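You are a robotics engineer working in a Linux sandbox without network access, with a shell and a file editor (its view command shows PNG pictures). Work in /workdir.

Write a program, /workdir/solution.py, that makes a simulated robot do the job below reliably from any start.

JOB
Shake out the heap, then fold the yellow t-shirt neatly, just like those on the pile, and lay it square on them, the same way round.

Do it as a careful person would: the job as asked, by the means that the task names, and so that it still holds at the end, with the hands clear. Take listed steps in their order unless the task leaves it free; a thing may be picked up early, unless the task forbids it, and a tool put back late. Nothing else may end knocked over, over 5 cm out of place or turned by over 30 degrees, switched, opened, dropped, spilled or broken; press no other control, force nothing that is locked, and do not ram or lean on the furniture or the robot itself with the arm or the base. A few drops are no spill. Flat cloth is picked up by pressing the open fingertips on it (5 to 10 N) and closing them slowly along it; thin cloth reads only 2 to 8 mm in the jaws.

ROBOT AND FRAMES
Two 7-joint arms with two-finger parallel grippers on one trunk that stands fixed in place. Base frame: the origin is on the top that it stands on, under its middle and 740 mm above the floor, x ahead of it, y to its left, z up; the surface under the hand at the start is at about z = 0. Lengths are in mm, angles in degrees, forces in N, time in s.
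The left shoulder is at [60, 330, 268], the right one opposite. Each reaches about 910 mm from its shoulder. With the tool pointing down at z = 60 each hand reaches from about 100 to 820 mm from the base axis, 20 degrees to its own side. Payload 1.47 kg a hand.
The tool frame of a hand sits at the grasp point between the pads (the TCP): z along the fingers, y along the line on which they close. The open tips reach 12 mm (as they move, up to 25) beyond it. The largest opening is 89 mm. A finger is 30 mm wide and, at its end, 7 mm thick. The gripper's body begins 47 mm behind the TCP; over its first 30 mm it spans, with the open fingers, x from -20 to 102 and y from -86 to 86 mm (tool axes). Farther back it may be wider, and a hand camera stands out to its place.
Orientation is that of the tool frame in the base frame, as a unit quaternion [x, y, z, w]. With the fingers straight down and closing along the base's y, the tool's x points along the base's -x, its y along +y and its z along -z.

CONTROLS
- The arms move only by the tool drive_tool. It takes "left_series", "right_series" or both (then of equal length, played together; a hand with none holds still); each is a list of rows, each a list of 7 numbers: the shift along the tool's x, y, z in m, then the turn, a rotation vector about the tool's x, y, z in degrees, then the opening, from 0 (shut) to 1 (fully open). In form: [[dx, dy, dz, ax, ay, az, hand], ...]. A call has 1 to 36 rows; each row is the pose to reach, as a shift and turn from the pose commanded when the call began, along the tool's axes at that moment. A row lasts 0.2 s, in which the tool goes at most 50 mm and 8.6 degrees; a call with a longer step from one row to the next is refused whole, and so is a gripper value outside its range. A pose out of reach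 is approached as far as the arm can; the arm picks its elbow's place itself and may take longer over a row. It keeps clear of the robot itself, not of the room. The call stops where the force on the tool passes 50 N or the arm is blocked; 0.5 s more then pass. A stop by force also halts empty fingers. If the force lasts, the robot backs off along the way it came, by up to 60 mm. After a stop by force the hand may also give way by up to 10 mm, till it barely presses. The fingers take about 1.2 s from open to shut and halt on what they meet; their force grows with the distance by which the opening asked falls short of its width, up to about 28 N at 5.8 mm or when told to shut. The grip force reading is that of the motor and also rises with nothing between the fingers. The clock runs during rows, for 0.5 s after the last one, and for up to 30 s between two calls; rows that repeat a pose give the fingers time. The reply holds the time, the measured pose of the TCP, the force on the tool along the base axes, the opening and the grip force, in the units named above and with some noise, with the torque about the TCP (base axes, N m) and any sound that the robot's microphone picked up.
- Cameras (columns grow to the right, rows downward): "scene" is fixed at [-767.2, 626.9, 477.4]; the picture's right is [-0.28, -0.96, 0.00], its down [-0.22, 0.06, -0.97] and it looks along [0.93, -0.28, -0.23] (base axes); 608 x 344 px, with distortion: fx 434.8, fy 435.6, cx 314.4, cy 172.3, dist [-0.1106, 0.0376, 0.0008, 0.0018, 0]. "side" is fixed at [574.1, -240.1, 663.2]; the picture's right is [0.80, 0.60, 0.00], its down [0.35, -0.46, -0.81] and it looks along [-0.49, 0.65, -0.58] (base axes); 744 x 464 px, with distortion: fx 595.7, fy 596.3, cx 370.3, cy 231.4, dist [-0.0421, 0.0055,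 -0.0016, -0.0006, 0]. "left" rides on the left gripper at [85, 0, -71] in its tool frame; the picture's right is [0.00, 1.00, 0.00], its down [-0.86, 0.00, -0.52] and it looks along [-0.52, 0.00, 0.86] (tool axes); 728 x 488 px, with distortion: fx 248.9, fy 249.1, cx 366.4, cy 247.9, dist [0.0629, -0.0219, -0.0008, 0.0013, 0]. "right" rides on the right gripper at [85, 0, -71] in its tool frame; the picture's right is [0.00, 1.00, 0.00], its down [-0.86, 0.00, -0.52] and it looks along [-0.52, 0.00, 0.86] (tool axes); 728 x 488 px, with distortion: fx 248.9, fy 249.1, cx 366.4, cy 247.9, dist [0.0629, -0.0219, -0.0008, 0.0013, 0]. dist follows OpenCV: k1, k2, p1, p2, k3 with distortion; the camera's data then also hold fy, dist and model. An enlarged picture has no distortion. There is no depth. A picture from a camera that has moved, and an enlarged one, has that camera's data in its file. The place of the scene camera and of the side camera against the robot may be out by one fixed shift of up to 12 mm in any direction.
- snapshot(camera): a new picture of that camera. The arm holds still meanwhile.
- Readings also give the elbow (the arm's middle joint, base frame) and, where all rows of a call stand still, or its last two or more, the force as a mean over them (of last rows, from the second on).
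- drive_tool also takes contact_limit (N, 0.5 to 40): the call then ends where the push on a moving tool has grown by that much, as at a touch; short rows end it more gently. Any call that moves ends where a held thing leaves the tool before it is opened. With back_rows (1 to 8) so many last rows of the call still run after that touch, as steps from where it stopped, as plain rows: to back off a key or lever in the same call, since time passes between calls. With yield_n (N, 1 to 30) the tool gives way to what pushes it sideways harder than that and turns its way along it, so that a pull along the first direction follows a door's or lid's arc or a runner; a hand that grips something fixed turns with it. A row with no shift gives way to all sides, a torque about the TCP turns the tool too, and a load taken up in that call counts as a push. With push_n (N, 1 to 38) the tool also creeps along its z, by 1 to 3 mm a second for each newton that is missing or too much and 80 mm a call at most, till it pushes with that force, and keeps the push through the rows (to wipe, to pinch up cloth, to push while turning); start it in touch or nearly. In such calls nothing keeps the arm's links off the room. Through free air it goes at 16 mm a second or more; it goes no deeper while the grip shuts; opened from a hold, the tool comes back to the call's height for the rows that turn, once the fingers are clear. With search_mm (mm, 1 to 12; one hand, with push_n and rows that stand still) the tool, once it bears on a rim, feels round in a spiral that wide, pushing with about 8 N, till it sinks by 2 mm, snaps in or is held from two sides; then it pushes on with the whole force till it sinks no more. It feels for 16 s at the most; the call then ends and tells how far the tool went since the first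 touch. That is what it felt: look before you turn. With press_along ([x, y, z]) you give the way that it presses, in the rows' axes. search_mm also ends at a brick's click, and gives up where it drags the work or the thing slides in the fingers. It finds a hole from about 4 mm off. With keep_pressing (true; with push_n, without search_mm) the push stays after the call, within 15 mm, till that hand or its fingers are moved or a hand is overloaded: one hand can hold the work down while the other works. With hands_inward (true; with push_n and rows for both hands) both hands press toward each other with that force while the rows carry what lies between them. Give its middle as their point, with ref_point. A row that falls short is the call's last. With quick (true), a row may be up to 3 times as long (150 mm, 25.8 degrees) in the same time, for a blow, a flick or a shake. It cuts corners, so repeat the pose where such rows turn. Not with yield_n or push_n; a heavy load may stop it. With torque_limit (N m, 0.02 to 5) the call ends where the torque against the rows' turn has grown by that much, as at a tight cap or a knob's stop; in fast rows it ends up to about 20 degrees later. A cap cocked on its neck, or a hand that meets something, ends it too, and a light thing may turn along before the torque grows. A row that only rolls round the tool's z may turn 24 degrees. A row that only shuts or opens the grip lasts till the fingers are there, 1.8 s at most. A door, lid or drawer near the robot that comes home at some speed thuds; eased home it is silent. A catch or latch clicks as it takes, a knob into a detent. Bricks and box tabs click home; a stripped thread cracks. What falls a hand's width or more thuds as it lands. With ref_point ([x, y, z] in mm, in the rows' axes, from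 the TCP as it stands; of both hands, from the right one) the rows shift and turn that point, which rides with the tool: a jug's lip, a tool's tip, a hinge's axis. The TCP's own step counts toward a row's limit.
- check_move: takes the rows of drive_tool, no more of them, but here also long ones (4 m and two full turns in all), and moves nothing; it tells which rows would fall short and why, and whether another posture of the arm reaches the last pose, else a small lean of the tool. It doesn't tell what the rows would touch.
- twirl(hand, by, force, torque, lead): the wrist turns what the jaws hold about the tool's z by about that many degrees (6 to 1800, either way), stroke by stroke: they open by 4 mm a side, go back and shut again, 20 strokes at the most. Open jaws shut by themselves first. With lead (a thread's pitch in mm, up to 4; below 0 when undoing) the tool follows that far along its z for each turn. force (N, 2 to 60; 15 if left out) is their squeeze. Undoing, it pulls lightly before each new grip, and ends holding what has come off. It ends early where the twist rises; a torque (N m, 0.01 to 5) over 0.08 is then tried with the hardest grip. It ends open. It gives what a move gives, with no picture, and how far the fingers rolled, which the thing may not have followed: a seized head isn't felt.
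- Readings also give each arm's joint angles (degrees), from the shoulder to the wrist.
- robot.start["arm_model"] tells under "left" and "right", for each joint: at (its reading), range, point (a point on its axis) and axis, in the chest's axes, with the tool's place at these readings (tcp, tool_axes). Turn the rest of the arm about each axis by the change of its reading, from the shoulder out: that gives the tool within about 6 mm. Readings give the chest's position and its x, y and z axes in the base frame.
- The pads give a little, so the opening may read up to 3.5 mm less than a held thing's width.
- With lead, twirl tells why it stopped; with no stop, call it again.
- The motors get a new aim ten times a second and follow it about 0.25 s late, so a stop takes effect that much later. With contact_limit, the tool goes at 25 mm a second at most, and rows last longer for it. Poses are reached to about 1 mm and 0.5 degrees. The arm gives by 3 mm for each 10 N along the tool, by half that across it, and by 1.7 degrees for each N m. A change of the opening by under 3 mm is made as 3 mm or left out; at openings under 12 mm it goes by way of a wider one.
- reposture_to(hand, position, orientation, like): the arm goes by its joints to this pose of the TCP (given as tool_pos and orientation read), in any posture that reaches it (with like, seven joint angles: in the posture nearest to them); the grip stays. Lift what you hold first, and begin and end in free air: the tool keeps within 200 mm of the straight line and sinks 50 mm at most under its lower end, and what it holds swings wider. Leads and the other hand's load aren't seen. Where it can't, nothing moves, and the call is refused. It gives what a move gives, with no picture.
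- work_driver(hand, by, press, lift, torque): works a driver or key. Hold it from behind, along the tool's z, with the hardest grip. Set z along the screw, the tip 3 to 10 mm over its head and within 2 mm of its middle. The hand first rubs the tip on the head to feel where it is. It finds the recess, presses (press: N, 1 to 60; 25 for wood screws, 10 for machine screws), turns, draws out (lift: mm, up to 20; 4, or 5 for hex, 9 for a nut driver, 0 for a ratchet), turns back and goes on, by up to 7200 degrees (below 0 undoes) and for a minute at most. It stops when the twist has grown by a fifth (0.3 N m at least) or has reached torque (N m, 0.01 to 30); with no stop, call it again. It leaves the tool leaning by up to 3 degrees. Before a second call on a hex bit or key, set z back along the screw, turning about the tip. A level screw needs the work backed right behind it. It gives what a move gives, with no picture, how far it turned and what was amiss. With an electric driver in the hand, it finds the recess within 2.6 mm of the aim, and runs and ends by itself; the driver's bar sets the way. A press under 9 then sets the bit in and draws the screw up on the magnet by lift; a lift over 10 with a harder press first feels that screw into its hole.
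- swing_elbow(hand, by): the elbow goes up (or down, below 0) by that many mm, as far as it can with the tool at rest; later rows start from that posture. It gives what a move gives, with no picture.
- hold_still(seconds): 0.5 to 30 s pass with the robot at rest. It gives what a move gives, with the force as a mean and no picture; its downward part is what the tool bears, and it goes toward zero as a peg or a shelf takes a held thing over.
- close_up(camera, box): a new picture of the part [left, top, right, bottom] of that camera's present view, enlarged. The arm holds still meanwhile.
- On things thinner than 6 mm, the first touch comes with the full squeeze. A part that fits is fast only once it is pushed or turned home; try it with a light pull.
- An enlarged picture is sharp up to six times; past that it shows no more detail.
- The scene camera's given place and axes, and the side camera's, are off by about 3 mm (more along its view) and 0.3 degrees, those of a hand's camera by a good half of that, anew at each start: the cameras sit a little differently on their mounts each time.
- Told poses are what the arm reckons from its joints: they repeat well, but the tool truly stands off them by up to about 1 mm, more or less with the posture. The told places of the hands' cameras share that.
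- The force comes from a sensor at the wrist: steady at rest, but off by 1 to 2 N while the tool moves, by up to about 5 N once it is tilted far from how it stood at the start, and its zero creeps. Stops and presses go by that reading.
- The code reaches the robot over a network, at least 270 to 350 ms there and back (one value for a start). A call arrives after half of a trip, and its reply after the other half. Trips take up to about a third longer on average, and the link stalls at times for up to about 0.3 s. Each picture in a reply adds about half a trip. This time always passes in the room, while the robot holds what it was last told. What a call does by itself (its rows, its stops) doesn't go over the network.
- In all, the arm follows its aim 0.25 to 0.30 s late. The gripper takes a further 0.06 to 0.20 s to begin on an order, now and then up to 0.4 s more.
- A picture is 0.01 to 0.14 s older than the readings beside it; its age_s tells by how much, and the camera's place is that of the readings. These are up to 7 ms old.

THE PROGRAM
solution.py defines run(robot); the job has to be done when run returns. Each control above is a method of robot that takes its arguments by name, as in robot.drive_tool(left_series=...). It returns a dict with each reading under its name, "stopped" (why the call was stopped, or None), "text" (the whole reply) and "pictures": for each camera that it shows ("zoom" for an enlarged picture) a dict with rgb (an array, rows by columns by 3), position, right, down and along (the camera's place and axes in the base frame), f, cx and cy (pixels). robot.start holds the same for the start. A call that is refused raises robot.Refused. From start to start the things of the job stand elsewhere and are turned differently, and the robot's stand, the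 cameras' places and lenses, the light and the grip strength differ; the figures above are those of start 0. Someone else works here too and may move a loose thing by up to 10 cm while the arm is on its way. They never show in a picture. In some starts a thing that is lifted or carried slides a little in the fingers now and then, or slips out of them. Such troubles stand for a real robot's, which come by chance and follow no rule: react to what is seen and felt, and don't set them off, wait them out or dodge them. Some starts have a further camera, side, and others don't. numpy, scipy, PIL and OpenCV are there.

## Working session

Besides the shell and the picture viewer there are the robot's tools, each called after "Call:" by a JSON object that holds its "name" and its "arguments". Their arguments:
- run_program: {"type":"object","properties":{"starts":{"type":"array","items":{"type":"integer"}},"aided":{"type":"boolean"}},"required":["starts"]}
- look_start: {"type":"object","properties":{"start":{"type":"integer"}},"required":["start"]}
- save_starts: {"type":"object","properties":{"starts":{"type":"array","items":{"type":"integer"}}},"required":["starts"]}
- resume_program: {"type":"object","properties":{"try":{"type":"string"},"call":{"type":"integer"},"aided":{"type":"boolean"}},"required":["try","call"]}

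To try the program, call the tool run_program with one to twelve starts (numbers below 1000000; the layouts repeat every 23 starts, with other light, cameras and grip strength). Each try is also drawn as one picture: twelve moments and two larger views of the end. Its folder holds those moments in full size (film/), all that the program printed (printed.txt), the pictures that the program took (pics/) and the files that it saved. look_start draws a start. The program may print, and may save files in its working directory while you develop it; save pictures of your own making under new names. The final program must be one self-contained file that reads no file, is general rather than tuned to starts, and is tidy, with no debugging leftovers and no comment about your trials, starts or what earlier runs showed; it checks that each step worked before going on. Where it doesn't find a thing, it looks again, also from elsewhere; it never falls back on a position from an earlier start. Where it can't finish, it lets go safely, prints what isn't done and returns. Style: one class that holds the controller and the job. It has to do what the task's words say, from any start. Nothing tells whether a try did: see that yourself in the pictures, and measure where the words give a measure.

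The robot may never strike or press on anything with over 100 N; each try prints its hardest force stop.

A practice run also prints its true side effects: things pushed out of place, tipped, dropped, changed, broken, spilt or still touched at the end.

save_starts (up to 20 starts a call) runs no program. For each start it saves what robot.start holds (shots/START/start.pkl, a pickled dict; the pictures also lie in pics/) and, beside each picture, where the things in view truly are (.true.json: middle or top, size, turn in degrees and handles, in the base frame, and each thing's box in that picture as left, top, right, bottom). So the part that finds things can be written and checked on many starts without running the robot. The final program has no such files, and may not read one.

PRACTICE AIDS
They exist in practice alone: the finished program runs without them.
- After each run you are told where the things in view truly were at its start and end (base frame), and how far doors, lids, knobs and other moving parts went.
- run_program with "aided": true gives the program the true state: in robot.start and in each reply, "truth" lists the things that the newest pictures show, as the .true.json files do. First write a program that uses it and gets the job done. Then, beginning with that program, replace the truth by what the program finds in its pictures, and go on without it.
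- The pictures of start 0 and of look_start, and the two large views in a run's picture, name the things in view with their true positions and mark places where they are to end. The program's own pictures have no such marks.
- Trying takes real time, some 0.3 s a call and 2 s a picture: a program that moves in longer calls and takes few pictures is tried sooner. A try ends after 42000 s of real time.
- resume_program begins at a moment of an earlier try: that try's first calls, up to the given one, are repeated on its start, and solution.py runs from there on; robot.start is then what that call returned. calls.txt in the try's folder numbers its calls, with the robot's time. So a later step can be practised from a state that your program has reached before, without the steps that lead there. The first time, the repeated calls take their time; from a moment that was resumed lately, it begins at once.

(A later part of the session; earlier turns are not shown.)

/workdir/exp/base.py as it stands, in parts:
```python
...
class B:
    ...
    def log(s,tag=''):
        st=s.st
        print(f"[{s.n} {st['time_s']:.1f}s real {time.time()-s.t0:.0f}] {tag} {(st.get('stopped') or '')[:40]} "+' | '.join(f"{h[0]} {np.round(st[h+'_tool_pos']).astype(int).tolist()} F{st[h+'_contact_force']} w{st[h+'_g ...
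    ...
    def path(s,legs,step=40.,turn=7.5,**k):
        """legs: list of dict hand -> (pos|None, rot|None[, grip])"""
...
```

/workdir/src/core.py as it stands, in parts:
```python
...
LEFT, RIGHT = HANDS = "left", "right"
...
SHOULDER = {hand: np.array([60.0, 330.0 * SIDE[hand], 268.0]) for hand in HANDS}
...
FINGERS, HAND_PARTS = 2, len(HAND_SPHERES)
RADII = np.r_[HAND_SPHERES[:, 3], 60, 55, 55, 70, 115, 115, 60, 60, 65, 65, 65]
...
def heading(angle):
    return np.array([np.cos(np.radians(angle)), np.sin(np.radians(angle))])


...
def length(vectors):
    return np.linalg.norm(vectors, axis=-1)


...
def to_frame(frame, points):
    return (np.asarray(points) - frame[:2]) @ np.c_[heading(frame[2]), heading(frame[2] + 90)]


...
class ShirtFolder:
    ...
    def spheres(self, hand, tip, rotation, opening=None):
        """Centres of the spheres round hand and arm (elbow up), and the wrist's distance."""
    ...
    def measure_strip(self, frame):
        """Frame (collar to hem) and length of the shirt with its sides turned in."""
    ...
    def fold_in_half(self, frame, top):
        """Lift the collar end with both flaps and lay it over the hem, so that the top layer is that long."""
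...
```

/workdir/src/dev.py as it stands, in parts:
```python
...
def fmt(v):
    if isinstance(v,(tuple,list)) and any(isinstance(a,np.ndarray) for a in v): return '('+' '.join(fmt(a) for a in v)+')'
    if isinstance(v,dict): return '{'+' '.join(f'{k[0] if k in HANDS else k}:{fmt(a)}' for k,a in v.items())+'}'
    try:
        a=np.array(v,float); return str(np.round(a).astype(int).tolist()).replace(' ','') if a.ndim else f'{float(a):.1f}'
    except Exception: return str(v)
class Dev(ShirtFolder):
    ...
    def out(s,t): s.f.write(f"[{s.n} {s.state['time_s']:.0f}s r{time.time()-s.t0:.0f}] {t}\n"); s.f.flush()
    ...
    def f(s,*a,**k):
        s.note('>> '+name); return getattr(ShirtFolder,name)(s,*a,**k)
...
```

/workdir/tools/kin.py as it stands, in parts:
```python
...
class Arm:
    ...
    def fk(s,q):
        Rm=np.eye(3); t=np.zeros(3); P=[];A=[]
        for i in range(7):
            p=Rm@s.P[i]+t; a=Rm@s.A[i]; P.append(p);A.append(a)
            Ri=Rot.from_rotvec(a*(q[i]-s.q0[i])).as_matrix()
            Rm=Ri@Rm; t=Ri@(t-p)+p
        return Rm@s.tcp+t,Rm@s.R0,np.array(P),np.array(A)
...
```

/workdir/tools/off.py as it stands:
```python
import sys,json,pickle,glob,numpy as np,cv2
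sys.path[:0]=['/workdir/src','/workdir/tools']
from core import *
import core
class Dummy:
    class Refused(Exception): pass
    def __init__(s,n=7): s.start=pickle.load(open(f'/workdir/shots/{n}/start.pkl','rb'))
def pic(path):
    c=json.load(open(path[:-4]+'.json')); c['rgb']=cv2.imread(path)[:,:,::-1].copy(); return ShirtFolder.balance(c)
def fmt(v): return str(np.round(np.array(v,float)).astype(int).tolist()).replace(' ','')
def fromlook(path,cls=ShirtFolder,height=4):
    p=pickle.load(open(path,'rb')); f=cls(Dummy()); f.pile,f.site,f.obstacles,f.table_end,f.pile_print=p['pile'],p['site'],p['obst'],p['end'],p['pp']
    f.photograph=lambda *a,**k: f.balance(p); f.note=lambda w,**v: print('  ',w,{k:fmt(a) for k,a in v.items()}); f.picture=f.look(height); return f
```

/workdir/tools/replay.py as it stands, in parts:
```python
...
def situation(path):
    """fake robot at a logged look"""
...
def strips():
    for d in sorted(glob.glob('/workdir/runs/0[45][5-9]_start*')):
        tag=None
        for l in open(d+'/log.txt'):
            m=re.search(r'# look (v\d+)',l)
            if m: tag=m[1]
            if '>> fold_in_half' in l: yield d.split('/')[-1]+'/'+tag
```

```bash
cd /workdir; python3 tools/chain.py half 049_start238/v13 v 2>&1 | cut -c1-200 | head -40; grep -n "fold_in_half" -A14 runs/049_start232/log.txt | tail -16 | cut -c1-230
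```

```text
49 238 631 half [73,-67] apart  -5 hands  -5 elbow  22 j2 -56 room   7 own  73 re 186-535 lean 43 p 18 | room   7 own 192 re 295-625 lean 35 p 28 the hands would meet['[215,200,11]', '[252,73,13]']
   repo 353 353 [308,200,190] 7>-73 rm208 el71 own129 re259 [350,-300,300] 0>-90 rm257 el419 own192 re371
   repo 31 31 [308,200,190] 7>-73 rm208 el71 own129 re259 [252,73,190] 7>107 rm191 el451 own296 re393
   row 26 26 [285,200,166] 7>-73 rm205 el53 own130 re227 [252,73,166] 7>107 rm177 el450 own304 re382
   row 13 13 [261,200,142] 7>-73 rm184 el32 own113 re195 [252,73,142] 7>107 rm159 el449 own299 re373
   row 13 13 [238,200,119] 3>-150 rm166 el32 own101 re195 [252,73,119] 12>76 rm145 el450 own266 re332
   row 12 12 [215,200,95] 9>157 rm138 el45 own87 re196 [252,73,95] 18>65 rm128 el449 own233 re295
   row 2 2 [215,200,85] 9>128 rm130 el45 own85 re193 [252,73,86] 18>85 rm119 el448 own238 re301
   row -5 -5 [215,200,76] 11>105 rm122 el50 own83 re192 [252,73,76] 20>103 rm104 el446 own245 re309
   row -3 -3 [215,200,66] 15>92 rm113 el62 own82 re193 [252,73,67] 23>118 rm87 el442 own253 re319
   row 8 8 [215,200,56] 18>84 rm102 el82 own81 re196 [252,73,58] 28>128 rm69 el433 own264 re332
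   row 8 8 [215,200,34] 18>84 rm79 el111 own82 re190 [252,73,35] 28>128 rm46 el424 own261 re331
   row 8 8 [215,200,11] 18>84 rm57 el145 own87 re186 [252,73,13] 28>128 rm24 el414 own260 re332
   push 8 8 [215,200,11] 18>84 rm57 el145 own87 re186 [252,73,13] 28>128 rm24 el414 own260 re332
   push -2 -2 [235,199,11] 18>84 rm57 el161 own104 re198 [267,85,13] 28>128 rm24 el407 own275 re351
   row 6 6 [233,199,19] 14>95 rm67 el138 own104 re193 [266,85,21] 31>130 rm24 el407 own277 re352
   row 17 17 [231,198,28] 11>115 rm74 el123 own105 re190 [264,84,29] 35>132 rm24 el405 own279 re354
   row 14 14 [230,198,36] 9>125 rm82 el110 own102 re188 [263,84,36] 32>127 rm38 el416 own267 re340
   row 13 13 [228,197,44] 8>137 rm90 el99 own100 re186 [261,83,44] 30>121 rm51 el426 own256 re327
   row 9 9 [227,197,49] 9>162 rm95 el97 own101 re187 [260,83,50] 24>112 rm69 el434 own250 re320
   row 9 9 [226,197,55] 11>-179 rm99 el99 own101 re189 [259,83,55] 19>99 rm86 el439 own247 re316
   row 12 12 [225,196,60] 13>-166 rm103 el102 own102 re191 [258,82,60] 16>78 rm102 el442 own247 re316
   row 11 11 [219,194,87] 12>-154 rm131 el70 own91 re187 [252,81,87] 15>97 rm116 el446 own261 re328
   row 13 13 [214,193,113] 12>-141 rm158 el43 own84 re186 [246,79,113] 16>115 rm128 el448 own276 re344
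   row 18 18 [208,191,140] 12>-128 rm180 el22 own80 re190 [241,77,140] 18>130 rm142 el449 own291 re362
   row 17 17 [205,190,160] 13>-133 rm198 el24 own78 re209 [237,76,160] 18>130 rm158 el450 own294 re366
   row 17 17 [201,189,180] 14>-138 rm216 el27 own74 re228 [234,75,180] 18>130 rm176 el451 own297 re372
   row 17 17 [198,188,200] 16>-142 rm234 el30 own73 re247 [231,74,200] 18>130 rm193 el451 own300 re379
   row 16 16 [218,194,197] 17>-142 rm226 el56 own92 re256 [252,81,197] 19>135 rm176 el450 own314 re399
   row 16 16 [239,200,193] 18>-143 rm219 el80 own111 re267 [273,87,193] 20>139 rm161 el447 own328 re420
   row 17 17 [259,207,190] 18>-143 rm212 el101 own131 re279 [294,94,190] 20>143 rm147 el442 own343 re441
   row 17 17 [279,213,187] 19>-143 rm205 el118 own152 re293 [315,100,187] 21>147 rm135 el432 own359 re464
   row 17 17 [299,219,183] 20>-143 rm198 el134 own169 re308 [336,107,183] 23>150 rm126 el420 own375 re487
   row 17 17 [319,226,180] 21>-143 rm192 el147 own187 re324 [357,113,180] 24>153 rm119 el406 own391 re510
   row 17 17 [338,231,169] 23>-145 rm179 el160 own206 re341 [376,119,169] 25>157 rm107 el387 own406 re533
   row 17 17 [356,237,159] 26>-147 rm168 el171 own226 re361 [394,125,159] 27>160 rm93 el366 own421 re556
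   row 17 17 [375,243,148] 28>-148 rm160 el164 own246 re382 [412,130,148] 29>163 rm80 el341 own432 re579
   row 15 15 [393,248,130] 30>-149 rm148 el155 own263 re400 [430,136,130] 28>163 rm65 el325 own445 re590
   row 15 15 [410,254,112] 32>-150 rm126 el146 own280 re420 [448,142,112] 26>163 rm51 el307 own458 re601
   row 15 15 [428,259,94] 34>-151 rm100 el136 own299 re441 [466,147,94] 25>164 rm37 el286 own469 re612
--
509:[400 1065s r15492] # >> fold_in_half 
510-[400 1065s r15492] # pinch g={l:([222,250,0] [1,-7] 79.8) r:([244,111,0] [-1,7] -60.2)}
511-[401 1068s r15494]   l[328,251,190]t7 F1 w88.8 r[351,-299,300]t0 F1 w88.8 [14,-41,-3,155,5,64,90] [6,-37,0,134,0,83,6] repos  
512-[402 1072s r15497]   l[328,250,190]t7 F1 w88.8 r[244,111,190]t7 F0 w88.8 [14,-41,-3,155,5,64,90] [60,-2,6,123,5,53,123] repos  
513-[403 1074s r15498]   l[222,251,95]t15 F1 w46.1 r[244,111,95]t7 F1 w46.1 [16,-44,-3,171,9,64,89] [60,6,6,130,5,37,123] drive  
514-[404 1078s r15518]   l[222,249,17]t19 F2 w46.1 r[245,112,15]t29 F1 w46.1 [16,-17,16,169,1,46,110] [52,16,11,137,69,20,58] drive contact_limit 
515-[405 1080s r15546]   l[241,247,14]t19 F2 w0.0 r[261,124,12]t29 F2 w4.0 [14,-12,16,166,-1,45,110] [52,19,10,133,67,21,59] drive push_n 
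516-[406 1081s r15568]   l[240,246,33]t19 F2 w0.0 r[261,123,12]t29 F2 w4.0 [15,-17,16,165,0,50,109] [52,19,10,133,67,21,59] drive  
517-[407 1083s r15606]   l[240,246,33]t19 F2 w56.0 r[261,123,12]t29 F2 w4.0 [15,-17,16,165,0,50,109] [52,19,10,133,67,21,59] drive  
518-[407 1083s r15606] # setback the hands would meet 
519-[407 1083s r15606] # >> set_down 
520-[408 1084s r15629]   l[240,246,33]t19 F2 w30.1 r[261,123,11]t29 F1 w29.6 [15,-17,16,165,0,50,109] [52,19,10,133,67,21,59] drive  
521-[409 1086s r15646]   l[328,247,103]t9 F1 w30.1 r[261,123,81]t15 F1 w30.1 [11,-21,9,154,0,55,99] [65,9,-2,131,22,32,105] drive  
522-[410 1088s r15648]   l[327,247,103]t9 F1 w30.1 r[262,123,190]t21 F0 w88.8 [11,-21,9,154,0,55,99] [66,-7,3,134,-15,34,140] drive  
523-[411 1091s r15650]   l[327,247,103]t9 F1 w30.1 r[350,-300,300]t0 F1 w88.8 [11,-21,9,155,0,55,99] [6,-37,0,134,0,83,6] repos  
```

```bash
cd /workdir; cat tools/folds.py; python3 tools/folds.py 049 238:1,247:0,249,244 225 2; 
```

```text
import sys,re,cv2,glob,numpy as np
# folds.py RUN s1,s2 width: per fold attempt a row: flat, right, left, package
run=sys.argv[1]; w=int(sys.argv[3]); rows=[]; per=int(sys.argv[4]) if len(sys.argv)>4 else 1
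for s in sys.argv[2].split(','):
    s,_,only=s.partition(':'); d=f'/workdir/runs/{run}_start{s}/'; look=None; groups=[]; state=0
    for l in open(d+'log.txt'):
        m=re.search(r'# look (v\d+_look)',l)
        if m:
            look=m[1]
            if state: groups[-1].append(look)
        if '# flat' in l and state: state=0; groups[-1].pop()
        if '>> fold_side' in l and not state: groups.append([look]); state=1
    for k,g in enumerate(groups):
        if only and str(k) not in only: continue
        ims=[]
        for t in g[:4]:
            im=cv2.convertScaleAbs(cv2.resize(cv2.imread(d+t+'.jpg')[30:570,130:610],(w,w*9//8),interpolation=cv2.INTER_AREA),alpha=1.15); cv2.putText(im,f'{s}/{t[1:3]}',(2,14),0,0.5,(0,0,200),1); ims.append(im)
        while len(ims)<4: ims.append(ims[0]*0)
        rows.append(np.hstack(ims))
while len(rows)%per: rows.append(rows[0]*0)
cv2.imwrite('/workdir/viz/a.jpg',np.vstack([np.hstack(rows[i:i+per]) for i in range(0,len(rows),per)]),[1,92])
```

View /workdir/viz/a.jpg

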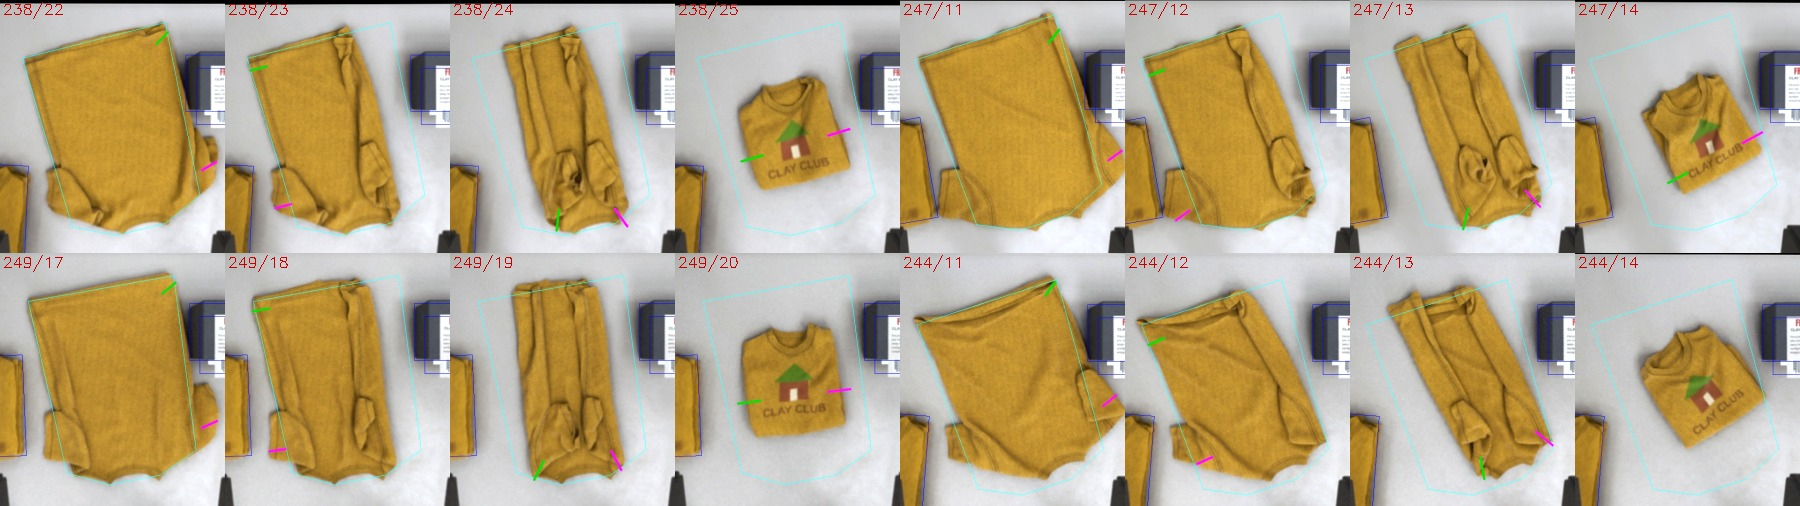

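```bash
cd /workdir; grep -n "would meet" -B3 exp/core_v*.py | grep "gaps.min() <" ; ls runs | sed 's/_start.*//' | uniq | tr '\n' ' '; head -c 1500 runs/049_start232/calls.txt; echo; cat tools/elb.py | head -40; ls runs/049_start232 | head -80 | tr '\n' ' '; ls runs/049_start232/pics | head -20 | tr '\n' ' '; ls runs/049_start232/pics | wc -l
```

```text
exp/core_v5.py-256-        if gaps.min() < min(gaps[0] - 2, -4):
exp/core_v6.py-274-        if gaps.min() < min(gaps[0] - 2, -5):
exp/core_v7.py-275-        if gaps.min() < min(gaps[0] - 2, -5):
exp/core_v8.py-286-        if gaps.min() < min(gaps[0] - 2, -5):
exp/core_v9.py-286-        if gaps.min() < min(gaps[0] - 2, -5):
003 004 005 006 007 008 009 010 011 012 013 014 015 016 017 018 019 020 021 022 023 024 025 026 027 028 029 030 031 032 033 034 035 036 037 038 039 040 041 042 043 044 045 046 047 048 049 1 3.8 s reposture_to
2 6.0 s drive_tool
3 9.4 s reposture_to
4 9.8 s close_up
5 12.5 s reposture_to
6 12.8 s close_up
7 15.4 s reposture_to
8 15.7 s close_up
9 18.3 s reposture_to
10 18.6 s close_up
11 22.7 s reposture_to
12 23.0 s close_up
13 25.1 s reposture_to
14 26.9 s drive_tool
15 31.3 s drive_tool
16 34.0 s drive_tool
17 38.5 s drive_tool
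18 41.2 s drive_tool
19 46.0 s drive_tool
20 47.5 s drive_tool
21 49.0 s drive_tool
22 50.3 s drive_tool
23 52.2 s drive_tool
24 54.7 s reposture_to
25 55.1 s close_up
26 57.6 s reposture_to
27 60.7 s reposture_to
28 63.6 s drive_tool
29 68.1 s drive_tool
30 74.2 s drive_tool
31 79.4 s drive_tool
32 83.5 s drive_tool
33 85.9 s drive_tool
34 92.0 s drive_tool
35 93.5 s drive_tool
36 95.5 s drive_tool
37 97.5 s drive_tool
38 99.3 s drive_tool
39 101.6 s reposture_to
40 103.6 s drive_tool
41 106.0 s reposture_to
42 106.3 s close_up
43 111.3 s reposture_to
44 114.9 s reposture_to
45 116.7 s drive_tool
46 121.1 s drive_tool
47 127.2 s drive_tool
48 132.4 s drive_tool
49 136.9 s drive_tool
50 139.5 s drive_tool
51 144.9 s drive_tool
52 146.6 s drive_tool
53 148.4 s drive_tool
54 150.2 s drive_tool
55 151.5 s drive_tool
56 153.9 s reposture_to
57 155.8 s drive_tool
58 158.5 s reposture_to
59 158.9 s close_up
60 162.8 s reposture_to
61 165.2 s reposture_to
62 167.3 s drive_tool
63 171.8 s drive_tool
64 174.5 s drive_tool
65 179.0 s drive_tool
66 180.9 s drive_tool
67 183.4 s drive_tool
68 188.8 s drive_tool
69 190.6 s drive_tool
70 192.0 s dr
import sys,re,glob; sys.path.insert(0,'/workdir/tools')
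from off import *
from kin import Arm
A={h:Arm(h) for h in HANDS}; f=ShirtFolder(Dummy()); thr=float(sys.argv[2])
for d in sorted(glob.glob(f'/workdir/runs/{sys.argv[1]}_start*'),key=lambda d:int(d.split('start')[1])):
    L=open(d+'/log.txt').read().split('\n'); act=''; wall=None; out=[]
    for l in L:
        m=re.search(r'survey end=\[(\d+),(\d+)',l)
        if m: wall=int(m[2])
        m=re.search(r'# >> (\w+)',l)
        if m: act=m[1].replace('shake_','')
        m=re.search(r'^\[(\d+) .*w[\d.]+ (\[[-\d,]+\]) (\[[-\d,]+\]) (\w+)(.*)',l)
        if m and wall:
            q=np.radians(eval(m[2])); t,R,P,_=A[LEFT].fk(q); tip=t+R[:,2]*23
            c,reach=f.spheres(LEFT,tip,Rotation.from_matrix(R)); gap=wall-P[3][1]
            if gap<thr: out.append(f"  {m[1]} {act} {m[4][:3]} {fmt(tip)} t{np.degrees(np.arccos(-R[2,2])):.0f}>{bearing(R[:,2]):.0f} q{m[2]} gap{gap:.0f} model{wall-c[0,ELBOW,1]:.0f} x{P[3][0]:.0f}"+(' BLOCK' if 'blocked' in m[5] else ''))
    print(d.split('start')[1],wall,len(out)); print('\n'.join(out[:int(sys.argv[3])]))
calls.txt f01.jpg film film.png log.txt pics printed.txt solution.py v01_pile.jpg v02_look.jpg v02_look.pkl v03_look.jpg v03_look.pkl v04_look.jpg v04_look.pkl v05_look.jpg v05_look.pkl v06_look.jpg v06_look.pkl v07_look.jpg v07_look.pkl v08_look.jpg v08_look.pkl v09_look.jpg v09_look.pkl v10_look.jpg v10_look.pkl v11_look.jpg v11_look.pkl v12_look.jpg v12_look.pkl v13_look.jpg v13_look.pkl v14_look.jpg v14_look.pkl v15_look.jpg v15_look.pkl v16_look.jpg v16_look.pkl v17_look.jpg v17_look.pkl v18_look.jpg v18_look.pkl v19_look.jpg v19_look.pkl v20_look.jpg v20_look.pkl v21_look.jpg v21_look.pkl v22_look.jpg v22_look.pkl v23_look.jpg v23_look.pkl v24_look.jpg v24_look.pkl v25_look.jpg v25_look.pkl v26_look.jpg v26_look.pkl v27_look.jpg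 v27_look.pkl 000_left.json 000_left.png 000_right.json 000_right.png 000_scene.json 000_scene.png 000_side.json 000_side.png 005_zoom.json 005_zoom.png 008_zoom.json 008_zoom.png 010_zoom.json 010_zoom.png 013_zoom.json 013_zoom.png 015_zoom.json 015_zoom.png 033_zoom.json 033_zoom.png 72
```

```bash
cd /workdir; cat > tools/hh.py <<'E'
import sys,re,glob; sys.path.insert(0,'/workdir/tools')
from off import *
from kin import Arm
A={h:Arm(h) for h in HANDS}; f=ShirtFolder(Dummy()); out=[]
for d in sorted(glob.glob('/workdir/runs/0*_start*')):
    try: L=open(d+'/log.txt').read().split('\n')
    except: continue
    act=''
    for l in L:
        m=re.search(r'# >> (\w+)',l)
        if m: act=m[1]
        m=re.search(r'^\[(\d+) .*l(\[[-\d,]+\])t\d+ F(\d+) w([\d.]+) r(\[[-\d,]+\])t\d+ F(\d+) w([\d.]+) (\[[-\d,]+\]) (\[[-\d,]+\]) (.*)',l)
        if not m: continue
        tips=np.array(eval(m[2]),float),np.array(eval(m[5]),float)
        if length(tips[0]-tips[1])>260: continue
        c=[]
        for h,tip,q,w in zip(HANDS,tips,(m[8],m[9]),(m[4],m[7])):
            t,R,P,_=A[h].fk(np.radians(eval(q))); c.append(f.spheres(h,tip,Rotation.from_matrix(R),float(w))[0][0,:HAND_PARTS])
        g=length(c[0][:,None]-c[1])-RADII[:HAND_PARTS]-RADII[:HAND_PARTS,None]
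        out.append((g.min(),d[14:],m[1],act,np.unravel_index(g.argmin(),g.shape),m[3],m[6],m[10][:150]))
out.sort(key=lambda a:a[0])
for o in out[:40]: print(round(o[0]),o[1],o[2],o[3],tuple(map(int,o[4])),'F',o[5],o[6],o[7])
E
python3 tools/hh.py
```

```text
-18 042_start12 144 set_down (5, 4) F 1 0 drive  
-11 042_start12 143 shake_by_hem (5, 4) F 1 3 drive  stopped in row 20 (right hand): the force on the tool passed its limit at 55 N (the readin
-10 043_start14 33  (5, 4) F 1 1 drive  stopped in row 26 (right hand): the force on the tool passed its limit at 55 N (the readin
-10 029_start19 37 shake_by_pair (5, 4) F 30 29 drive  
-3 029_start19 38 shake_by_pair (5, 4) F 0 0 drive  
-3 029_start10 93 shake_by_pair (5, 4) F 8 7 drive push_n 
-3 042_start0 254 fold_in_half (5, 0) F 1 1 drive  
-3 046_start71 150 fold_in_half (6, 5) F 2 2 drive push_n 
-3 048_start133 150 fold_in_half (6, 5) F 4 2 drive push_n 
-3 029_start10 95 shake_by_pair (5, 4) F 9 1 drive  
-3 029_start10 94 shake_by_pair (5, 4) F 9 1 drive  
-2 029_start19 39 set_down (5, 4) F 0 0 drive  
-2 048_start123 199 fold_in_half (9, 6) F 1 1 drive push_n 
-2 042_start0 255 fold_in_half (5, 0) F 8 1 drive push_n 
-1 045_start13 339 fold_in_half (6, 5) F 3 5 drive push_n 
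-1 045_start8 264 set_down (9, 5) F 1 3 drive  
-1 049_start244 195 fold_in_half (5, 5) F 3 3 drive push_n 
-1 048_start136 198 fold_in_half (6, 5) F 2 3 drive push_n 
-1 045_start17 301 set_down (9, 5) F 6 0 drive  
0 029_start10 97 shake_by_pair (5, 4) F 8 8 drive push_n 
0 042_start10 104 set_down (2, 3) F 1 2 drive  stopped in row 8 (left hand): the force on the tool passed its limit at 73 N (the readings
0 049_start243 183 fold_in_half (9, 5) F 3 1 drive push_n 
0 045_start17 302 set_down (6, 0) F 4 1 drive  
1 045_start17 303 set_down (6, 0) F 4 1 drive  
1 045_start17 304 set_down (6, 0) F 4 1 drive  
1 049_start238 384 fold_in_half (6, 5) F 1 1 drive push_n 
1 045_start16 202 fold_in_half (6, 5) F 6 3 drive push_n 
1 034_start6 84 stack (2, 1) F 8 8 drive  
1 045_start17 300 fold_in_half (9, 5) F 4 1 drive push_n 
1 046_start71 363 fold_in_half (6, 5) F 2 1 drive push_n 
2 049_start232 405 fold_in_half (6, 5) F 2 2 drive push_n 
2 045_start8 263 fold_in_half (9, 5) F 1 3 drive push_n 
2 049_start233 216 fold_in_half (5, 5) F 3 3 drive push_n 
2 045_start11 357 fold_in_half (6, 5) F 5 4 drive push_n 
2 029_start0 30 shake_by_pair (5, 4) F 7 8 drive push_n 
3 043_start4 30 shake_by_hem (5, 4) F 8 8 drive push_n 
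3 046_start78 307 fold_in_half (5, 5) F 4 3 drive push_n 
3 046_start72 368 fold_in_half (9, 6) F 2 3 drive push_n 
3 042_start2 170 fold_in_half (6, 5) F 2 4 drive push_n 
4 048_start135 183 fold_in_half (5, 5) F 1 3 drive push_n 
```

```bash
cd /workdir; cat > tools/hl.py <<'E'
import sys; sys.path.insert(0,"/workdir/tools")
from replay import *
g=ShirtFolder.guard; ref=[]
def guard(s,rows):
    try: g(s,rows)
    except s.Setback as e: ref.append(str(e))
ShirtFolder.guard=guard
out=[]
for s in strips():
    if not any(a in s for a in sys.argv[1].split(',')): continue
    f,rec=situation(s); ref.clear(); cams=[]; fr=f.measure_strip(f.site)[0]
    pinch=f.pinch; f.pinch=lambda grips,**k:(cams.extend(g[2] for g in grips.values()),pinch(grips,**k))
    f.fold_in_half(fr,225); p=[x for x in rec if x['kind']=='push']
    t=' '.join(f"{h[0]}{fmt(to_frame(fr,p[1][h]['tip'][:2]))} c{c-fr[2]:4.0f} out{p[0][h]['lean']*heading(p[0][h]['to']-c)[0]:4.0f} side{p[0][h]['lean']*heading(p[0][h]['to']-c)[1]:4.0f}" for h,c in zip(HANDS,cams))
    out.append((int(f.table_end[1]+15)//50,f"{s[1:3]} {s[9:]:8} {fmt(fr):14} d{length(p[0][LEFT]['tip'][:2]-SHOULDER[LEFT][:2]):4.0f} {t} hands{min(x['hands'] for x in rec):3.0f} re{min(x[LEFT]['reach'] for x in rec):4.0f} el{min(x[LEFT]['elbow'] for x in rec):4.0f} "+' '.join(ref)))
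for o in sorted(out): print(o[1])
E
python3 tools/hl.py 048,049; python3 tools/folds.py 049 232,237,243,230,240:1,233,242 225 2
```

```text
48 130/v23  [185,-22,21]   d 305 l[51,62] c  70 out  -7 side  -2 r[54,-68] c -70 out  -7 side   2 hands  8 re 197 el   9 
48 135/v12  [200,28,16]    d 264 l[49,69] c  55 out   5 side  -6 r[46,-66] c -70 out  -7 side   2 hands  6 re 184 el -14 
48 136/v13  [193,56,11]    d 251 l[39,56] c  55 out  10 side  -3 r[35,-59] c -70 out -18 side   3 hands  2 re 187 el -11 
49 245/v12  [189,27,15]    d 262 l[52,68] c  55 out  10 side  -4 r[41,-66] c -70 out -14 side   1 hands  9 re 197 el -11 
49 249/v19  [209,76,8]     d 243 l[52,73] c  55 out  17 side  -4 r[55,-77] c -70 out  -7 side   2 hands  9 re 185 el -18 
48 133/v10  [230,69,10]    d 264 l[49,65] c  70 out   3 side  -1 r[43,-66] c -70 out -11 side   5 hands -2 re 195 el   7 
49 233/v14  [200,8,17]     d 284 l[53,69] c  70 out  -2 side  -2 r[44,-66] c -70 out  -7 side   2 hands  1 re 196 el   3 
49 242/v16  [184,10,22]    d 279 l[45,56] c  55 out  -1 side  -3 r[42,-59] c -70 out -14 side   2 hands  7 re 191 el   2 
49 244/v13  [237,38,27]    d 276 l[59,66] c  70 out  -2 side  -3 r[56,-66] c -70 out  -7 side   2 hands -1 re 186 el   8 
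48 123/v13  [221,118,17]   d 224 l[50,56] c  55 out  26 side  -4 r[48,-67] c -70 out -18 side   4 hands  1 re 182 el  20 
48 131/v12  [202,140,10]   d 205 l[54,60] c  55 out  32 side  -3 r[47,-59] c -70 out -29 side   4 hands  6 re 178 el -15 
49 232/v12  [200,142,14]   d 197 l[51,56] c  55 out  32 side  -6 r[50,-64] c -70 out -25 side   3 hands  5 re 180 el  17 
49 232/v26  [206,177,10]   d 181 l[47,62] c  70 out  10 side  16 r[45,-65] c -70 out -29 side   4 hands  2 re 183 el  56 
49 238/v13  [208,129,17]   d 202 l[47,59] c  70 out  18 side  -1 r[44,-59] c -70 out -28 side  -0 hands -5 re 186 el  22 the hands would meet
49 238/v24  [209,148,15]   d 201 l[57,59] c  70 out  12 side   9 r[28,-59] c -70 out -29 side   6 hands  1 re 186 el  35 
49 237/v15  [216,151,16]   d 193 l[44,62] c  55 out  37 side  -5 r[59,-60] c -70 out -14 side   1 hands  3 re 180 el  29 
49 243/v12  [204,140,15]   d 192 l[52,67] c  70 out  29 side  -4 r[42,-63] c -70 out -29 side   6 hands  0 re 182 el  27 
48 116/v10  [217,261,11]   d 174 l[45,67] c  55 out -28 side  -3 r[42,-63] c -70 out  -7 side   2 hands 14 re 181 el 171 
48 132/v15  [210,248,13]   d 165 l[45,57] c  55 out -30 side   2 r[49,-64] c -70 out  -7 side   2 hands 10 re 182 el 171 
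49 247/v13  [224,214,21]   d 174 l[53,70] c  55 out  45 side  -2 r[47,-62] c -70 out -28 side   1 hands  2 re 153 el 123 
49 247/v26  [236,217,22]   d 182 l[43,56] c  55 out  45 side  -3 r[44,-59] c -70 out -28 side   1 hands -5 re 165 el 135 
48 121/v13  [215,256,13]   d 164 l[39,57] c  55 out -30 side   2 r[50,-69] c -70 out  -7 side   2 hands 11 re 185 el 160 
49 230/v09  [215,290,8]    d 176 l[42,56] c  55 out -21 side   5 r[53,-70] c -70 out  -7 side   2 hands 11 re 189 el 178 
49 240/v27  [215,234,14]   d 170 l[45,57] c  55 out -27 side   9 r[44,-61] c -70 out  -7 side   2 hands 13 re 187 el 175 
```

View /workdir/viz/a.jpg

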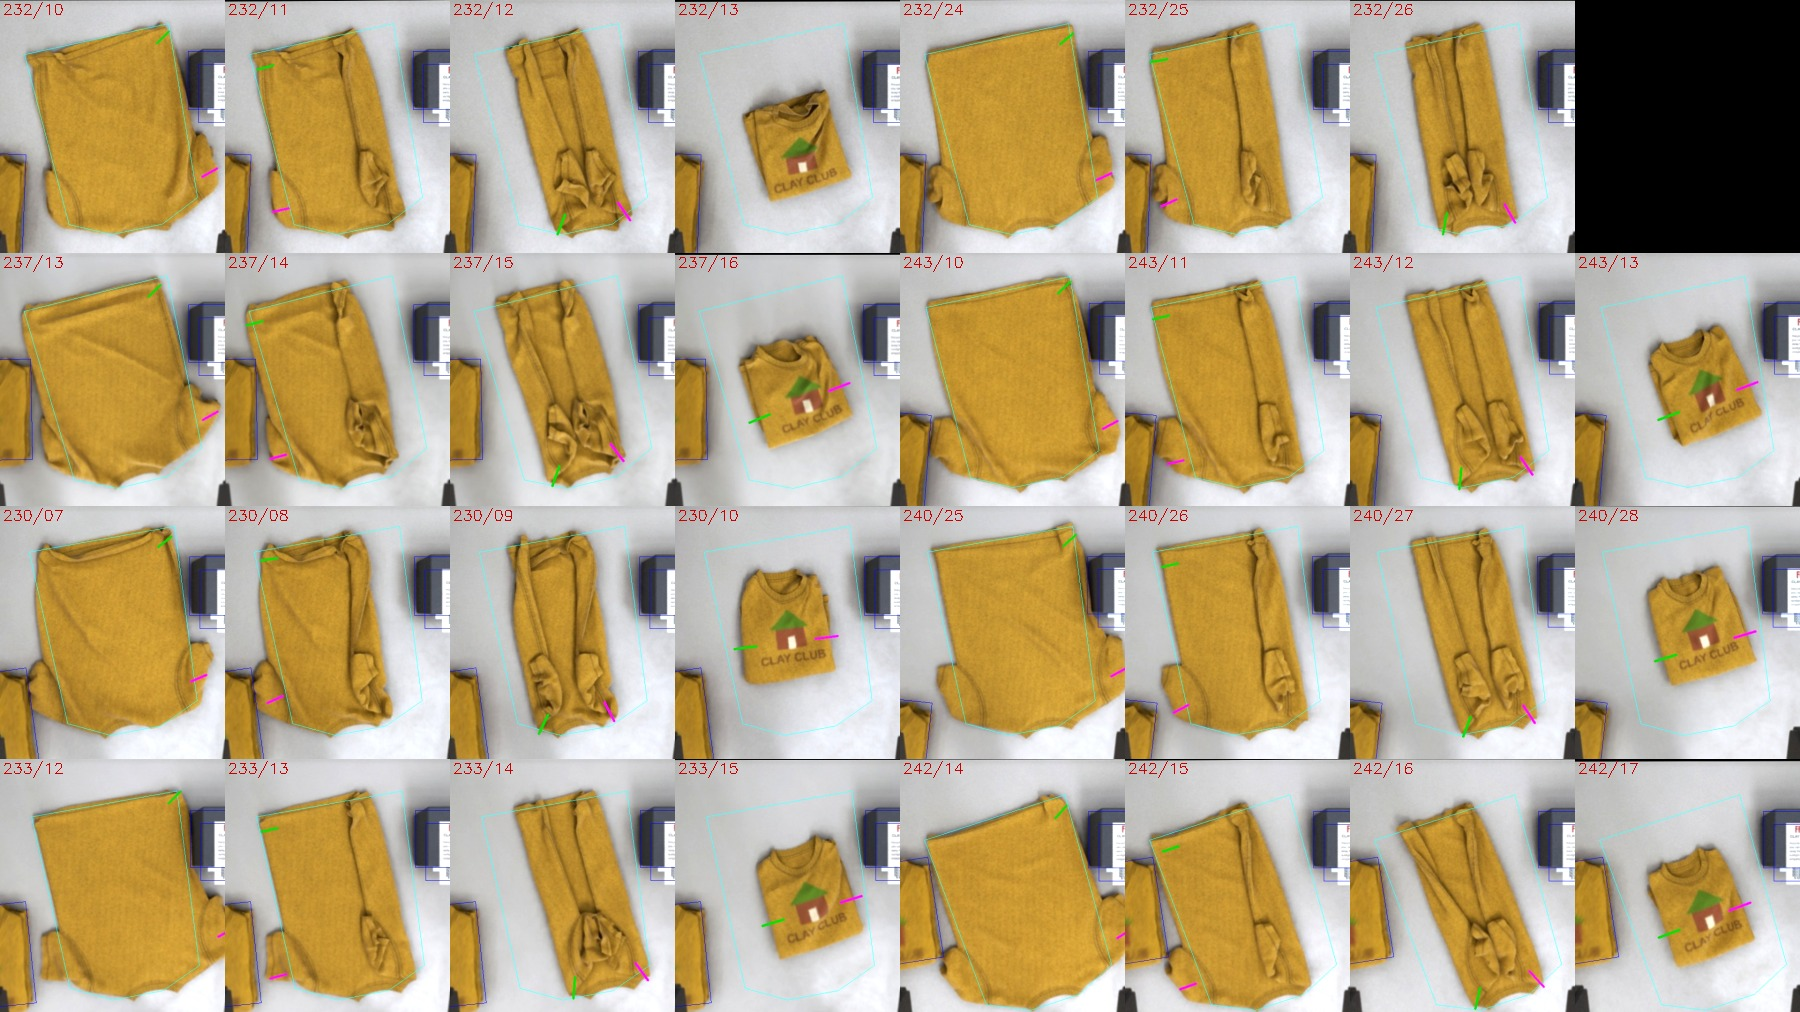

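```bash
cd /workdir; cat tools/ends2.py; grep -h "# placed" runs/049_start*/log.txt | cut -c1-150; python3 tools/ends2.py 049
```

```text
import sys,re,cv2,glob,numpy as np
# package and end view of each stacking
ims=[]
for d in sorted(glob.glob(f'/workdir/runs/{sys.argv[1]}_start*')):
    if len(sys.argv)>2 and d.split('start')[1] not in sys.argv[2].split(','): continue
    L=open(d+'/log.txt').read(); wy=int(re.search(r'survey end=\[\d+,(\d+)',L)[1]); px,py=map(int,re.search(r'pile=\(\[(\d+),(\d+)',L).groups())
    def crop(f,x,y,top):
        im=cv2.copyMakeBorder(cv2.imread(f),200,200,200,200,0); r,c=729-x+200,top-y+200; im=np.ascontiguousarray(im[r-150:r+150,c-150:c+150]); cv2.putText(im,d.split('start')[1],(2,14),0,0.5,(0,0,200),1); return im
    for f in sorted(glob.glob(d+'/v*_end.jpg')):
        k=int(f.split('/v')[1][:2]); tag=f'v{k-1:02d}_look'; x,y=map(int,re.search(r'package frame=\[(\d+),(-?\d+)',L[L.index('# look '+tag):]).groups())
        ims.append(np.vstack([crop(f'{d}/{tag}.jpg',x,y,wy-51),crop(f,px,py,wy+19)]))
n=min(len(ims),5 if len(ims)<=10 else 6)
while len(ims)%n: ims.append(ims[0]*0)
cv2.imwrite('/workdir/viz/a.jpg',np.vstack([np.hstack(ims[i:i+n]) for i in range(0,len(ims),n)]),[1,92])
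[174 452s r6894] # placed jut=[[7,9],[3,12]] shift=[4,-2] turn=1.5
[259 672s r10465] # placed jut=[[8,13],[2,5]] shift=[3,4] turn=6.3
[278 746s r11468] # placed jut=[[-2,6],[-2,12]] shift=[-2,3] turn=5.4
[427 1164s r15798] # placed jut=[[6,26],[5,27]] shift=[1,-2] turn=-0.4
[477 1274s r16763] # placed jut=[[-1,12],[8,4]] shift=[-4,2] turn=-0.1
[259 643s r9624] # placed jut=[[6,11],[3,-2]] shift=[1,4] turn=4.8
[226 607s r9202] # placed jut=[[3,7],[-1,11]] shift=[1,4] turn=4.1
[227 573s r8912] # placed jut=[[4,16],[2,9]] shift=[2,7] turn=7.9
[241 653s r9915] # placed jut=[[3,25],[-2,23]] shift=[1,7] turn=8.6
[336 889s r12638] # placed jut=[[7,22],[-3,15]] shift=[5,8] turn=4.7
```

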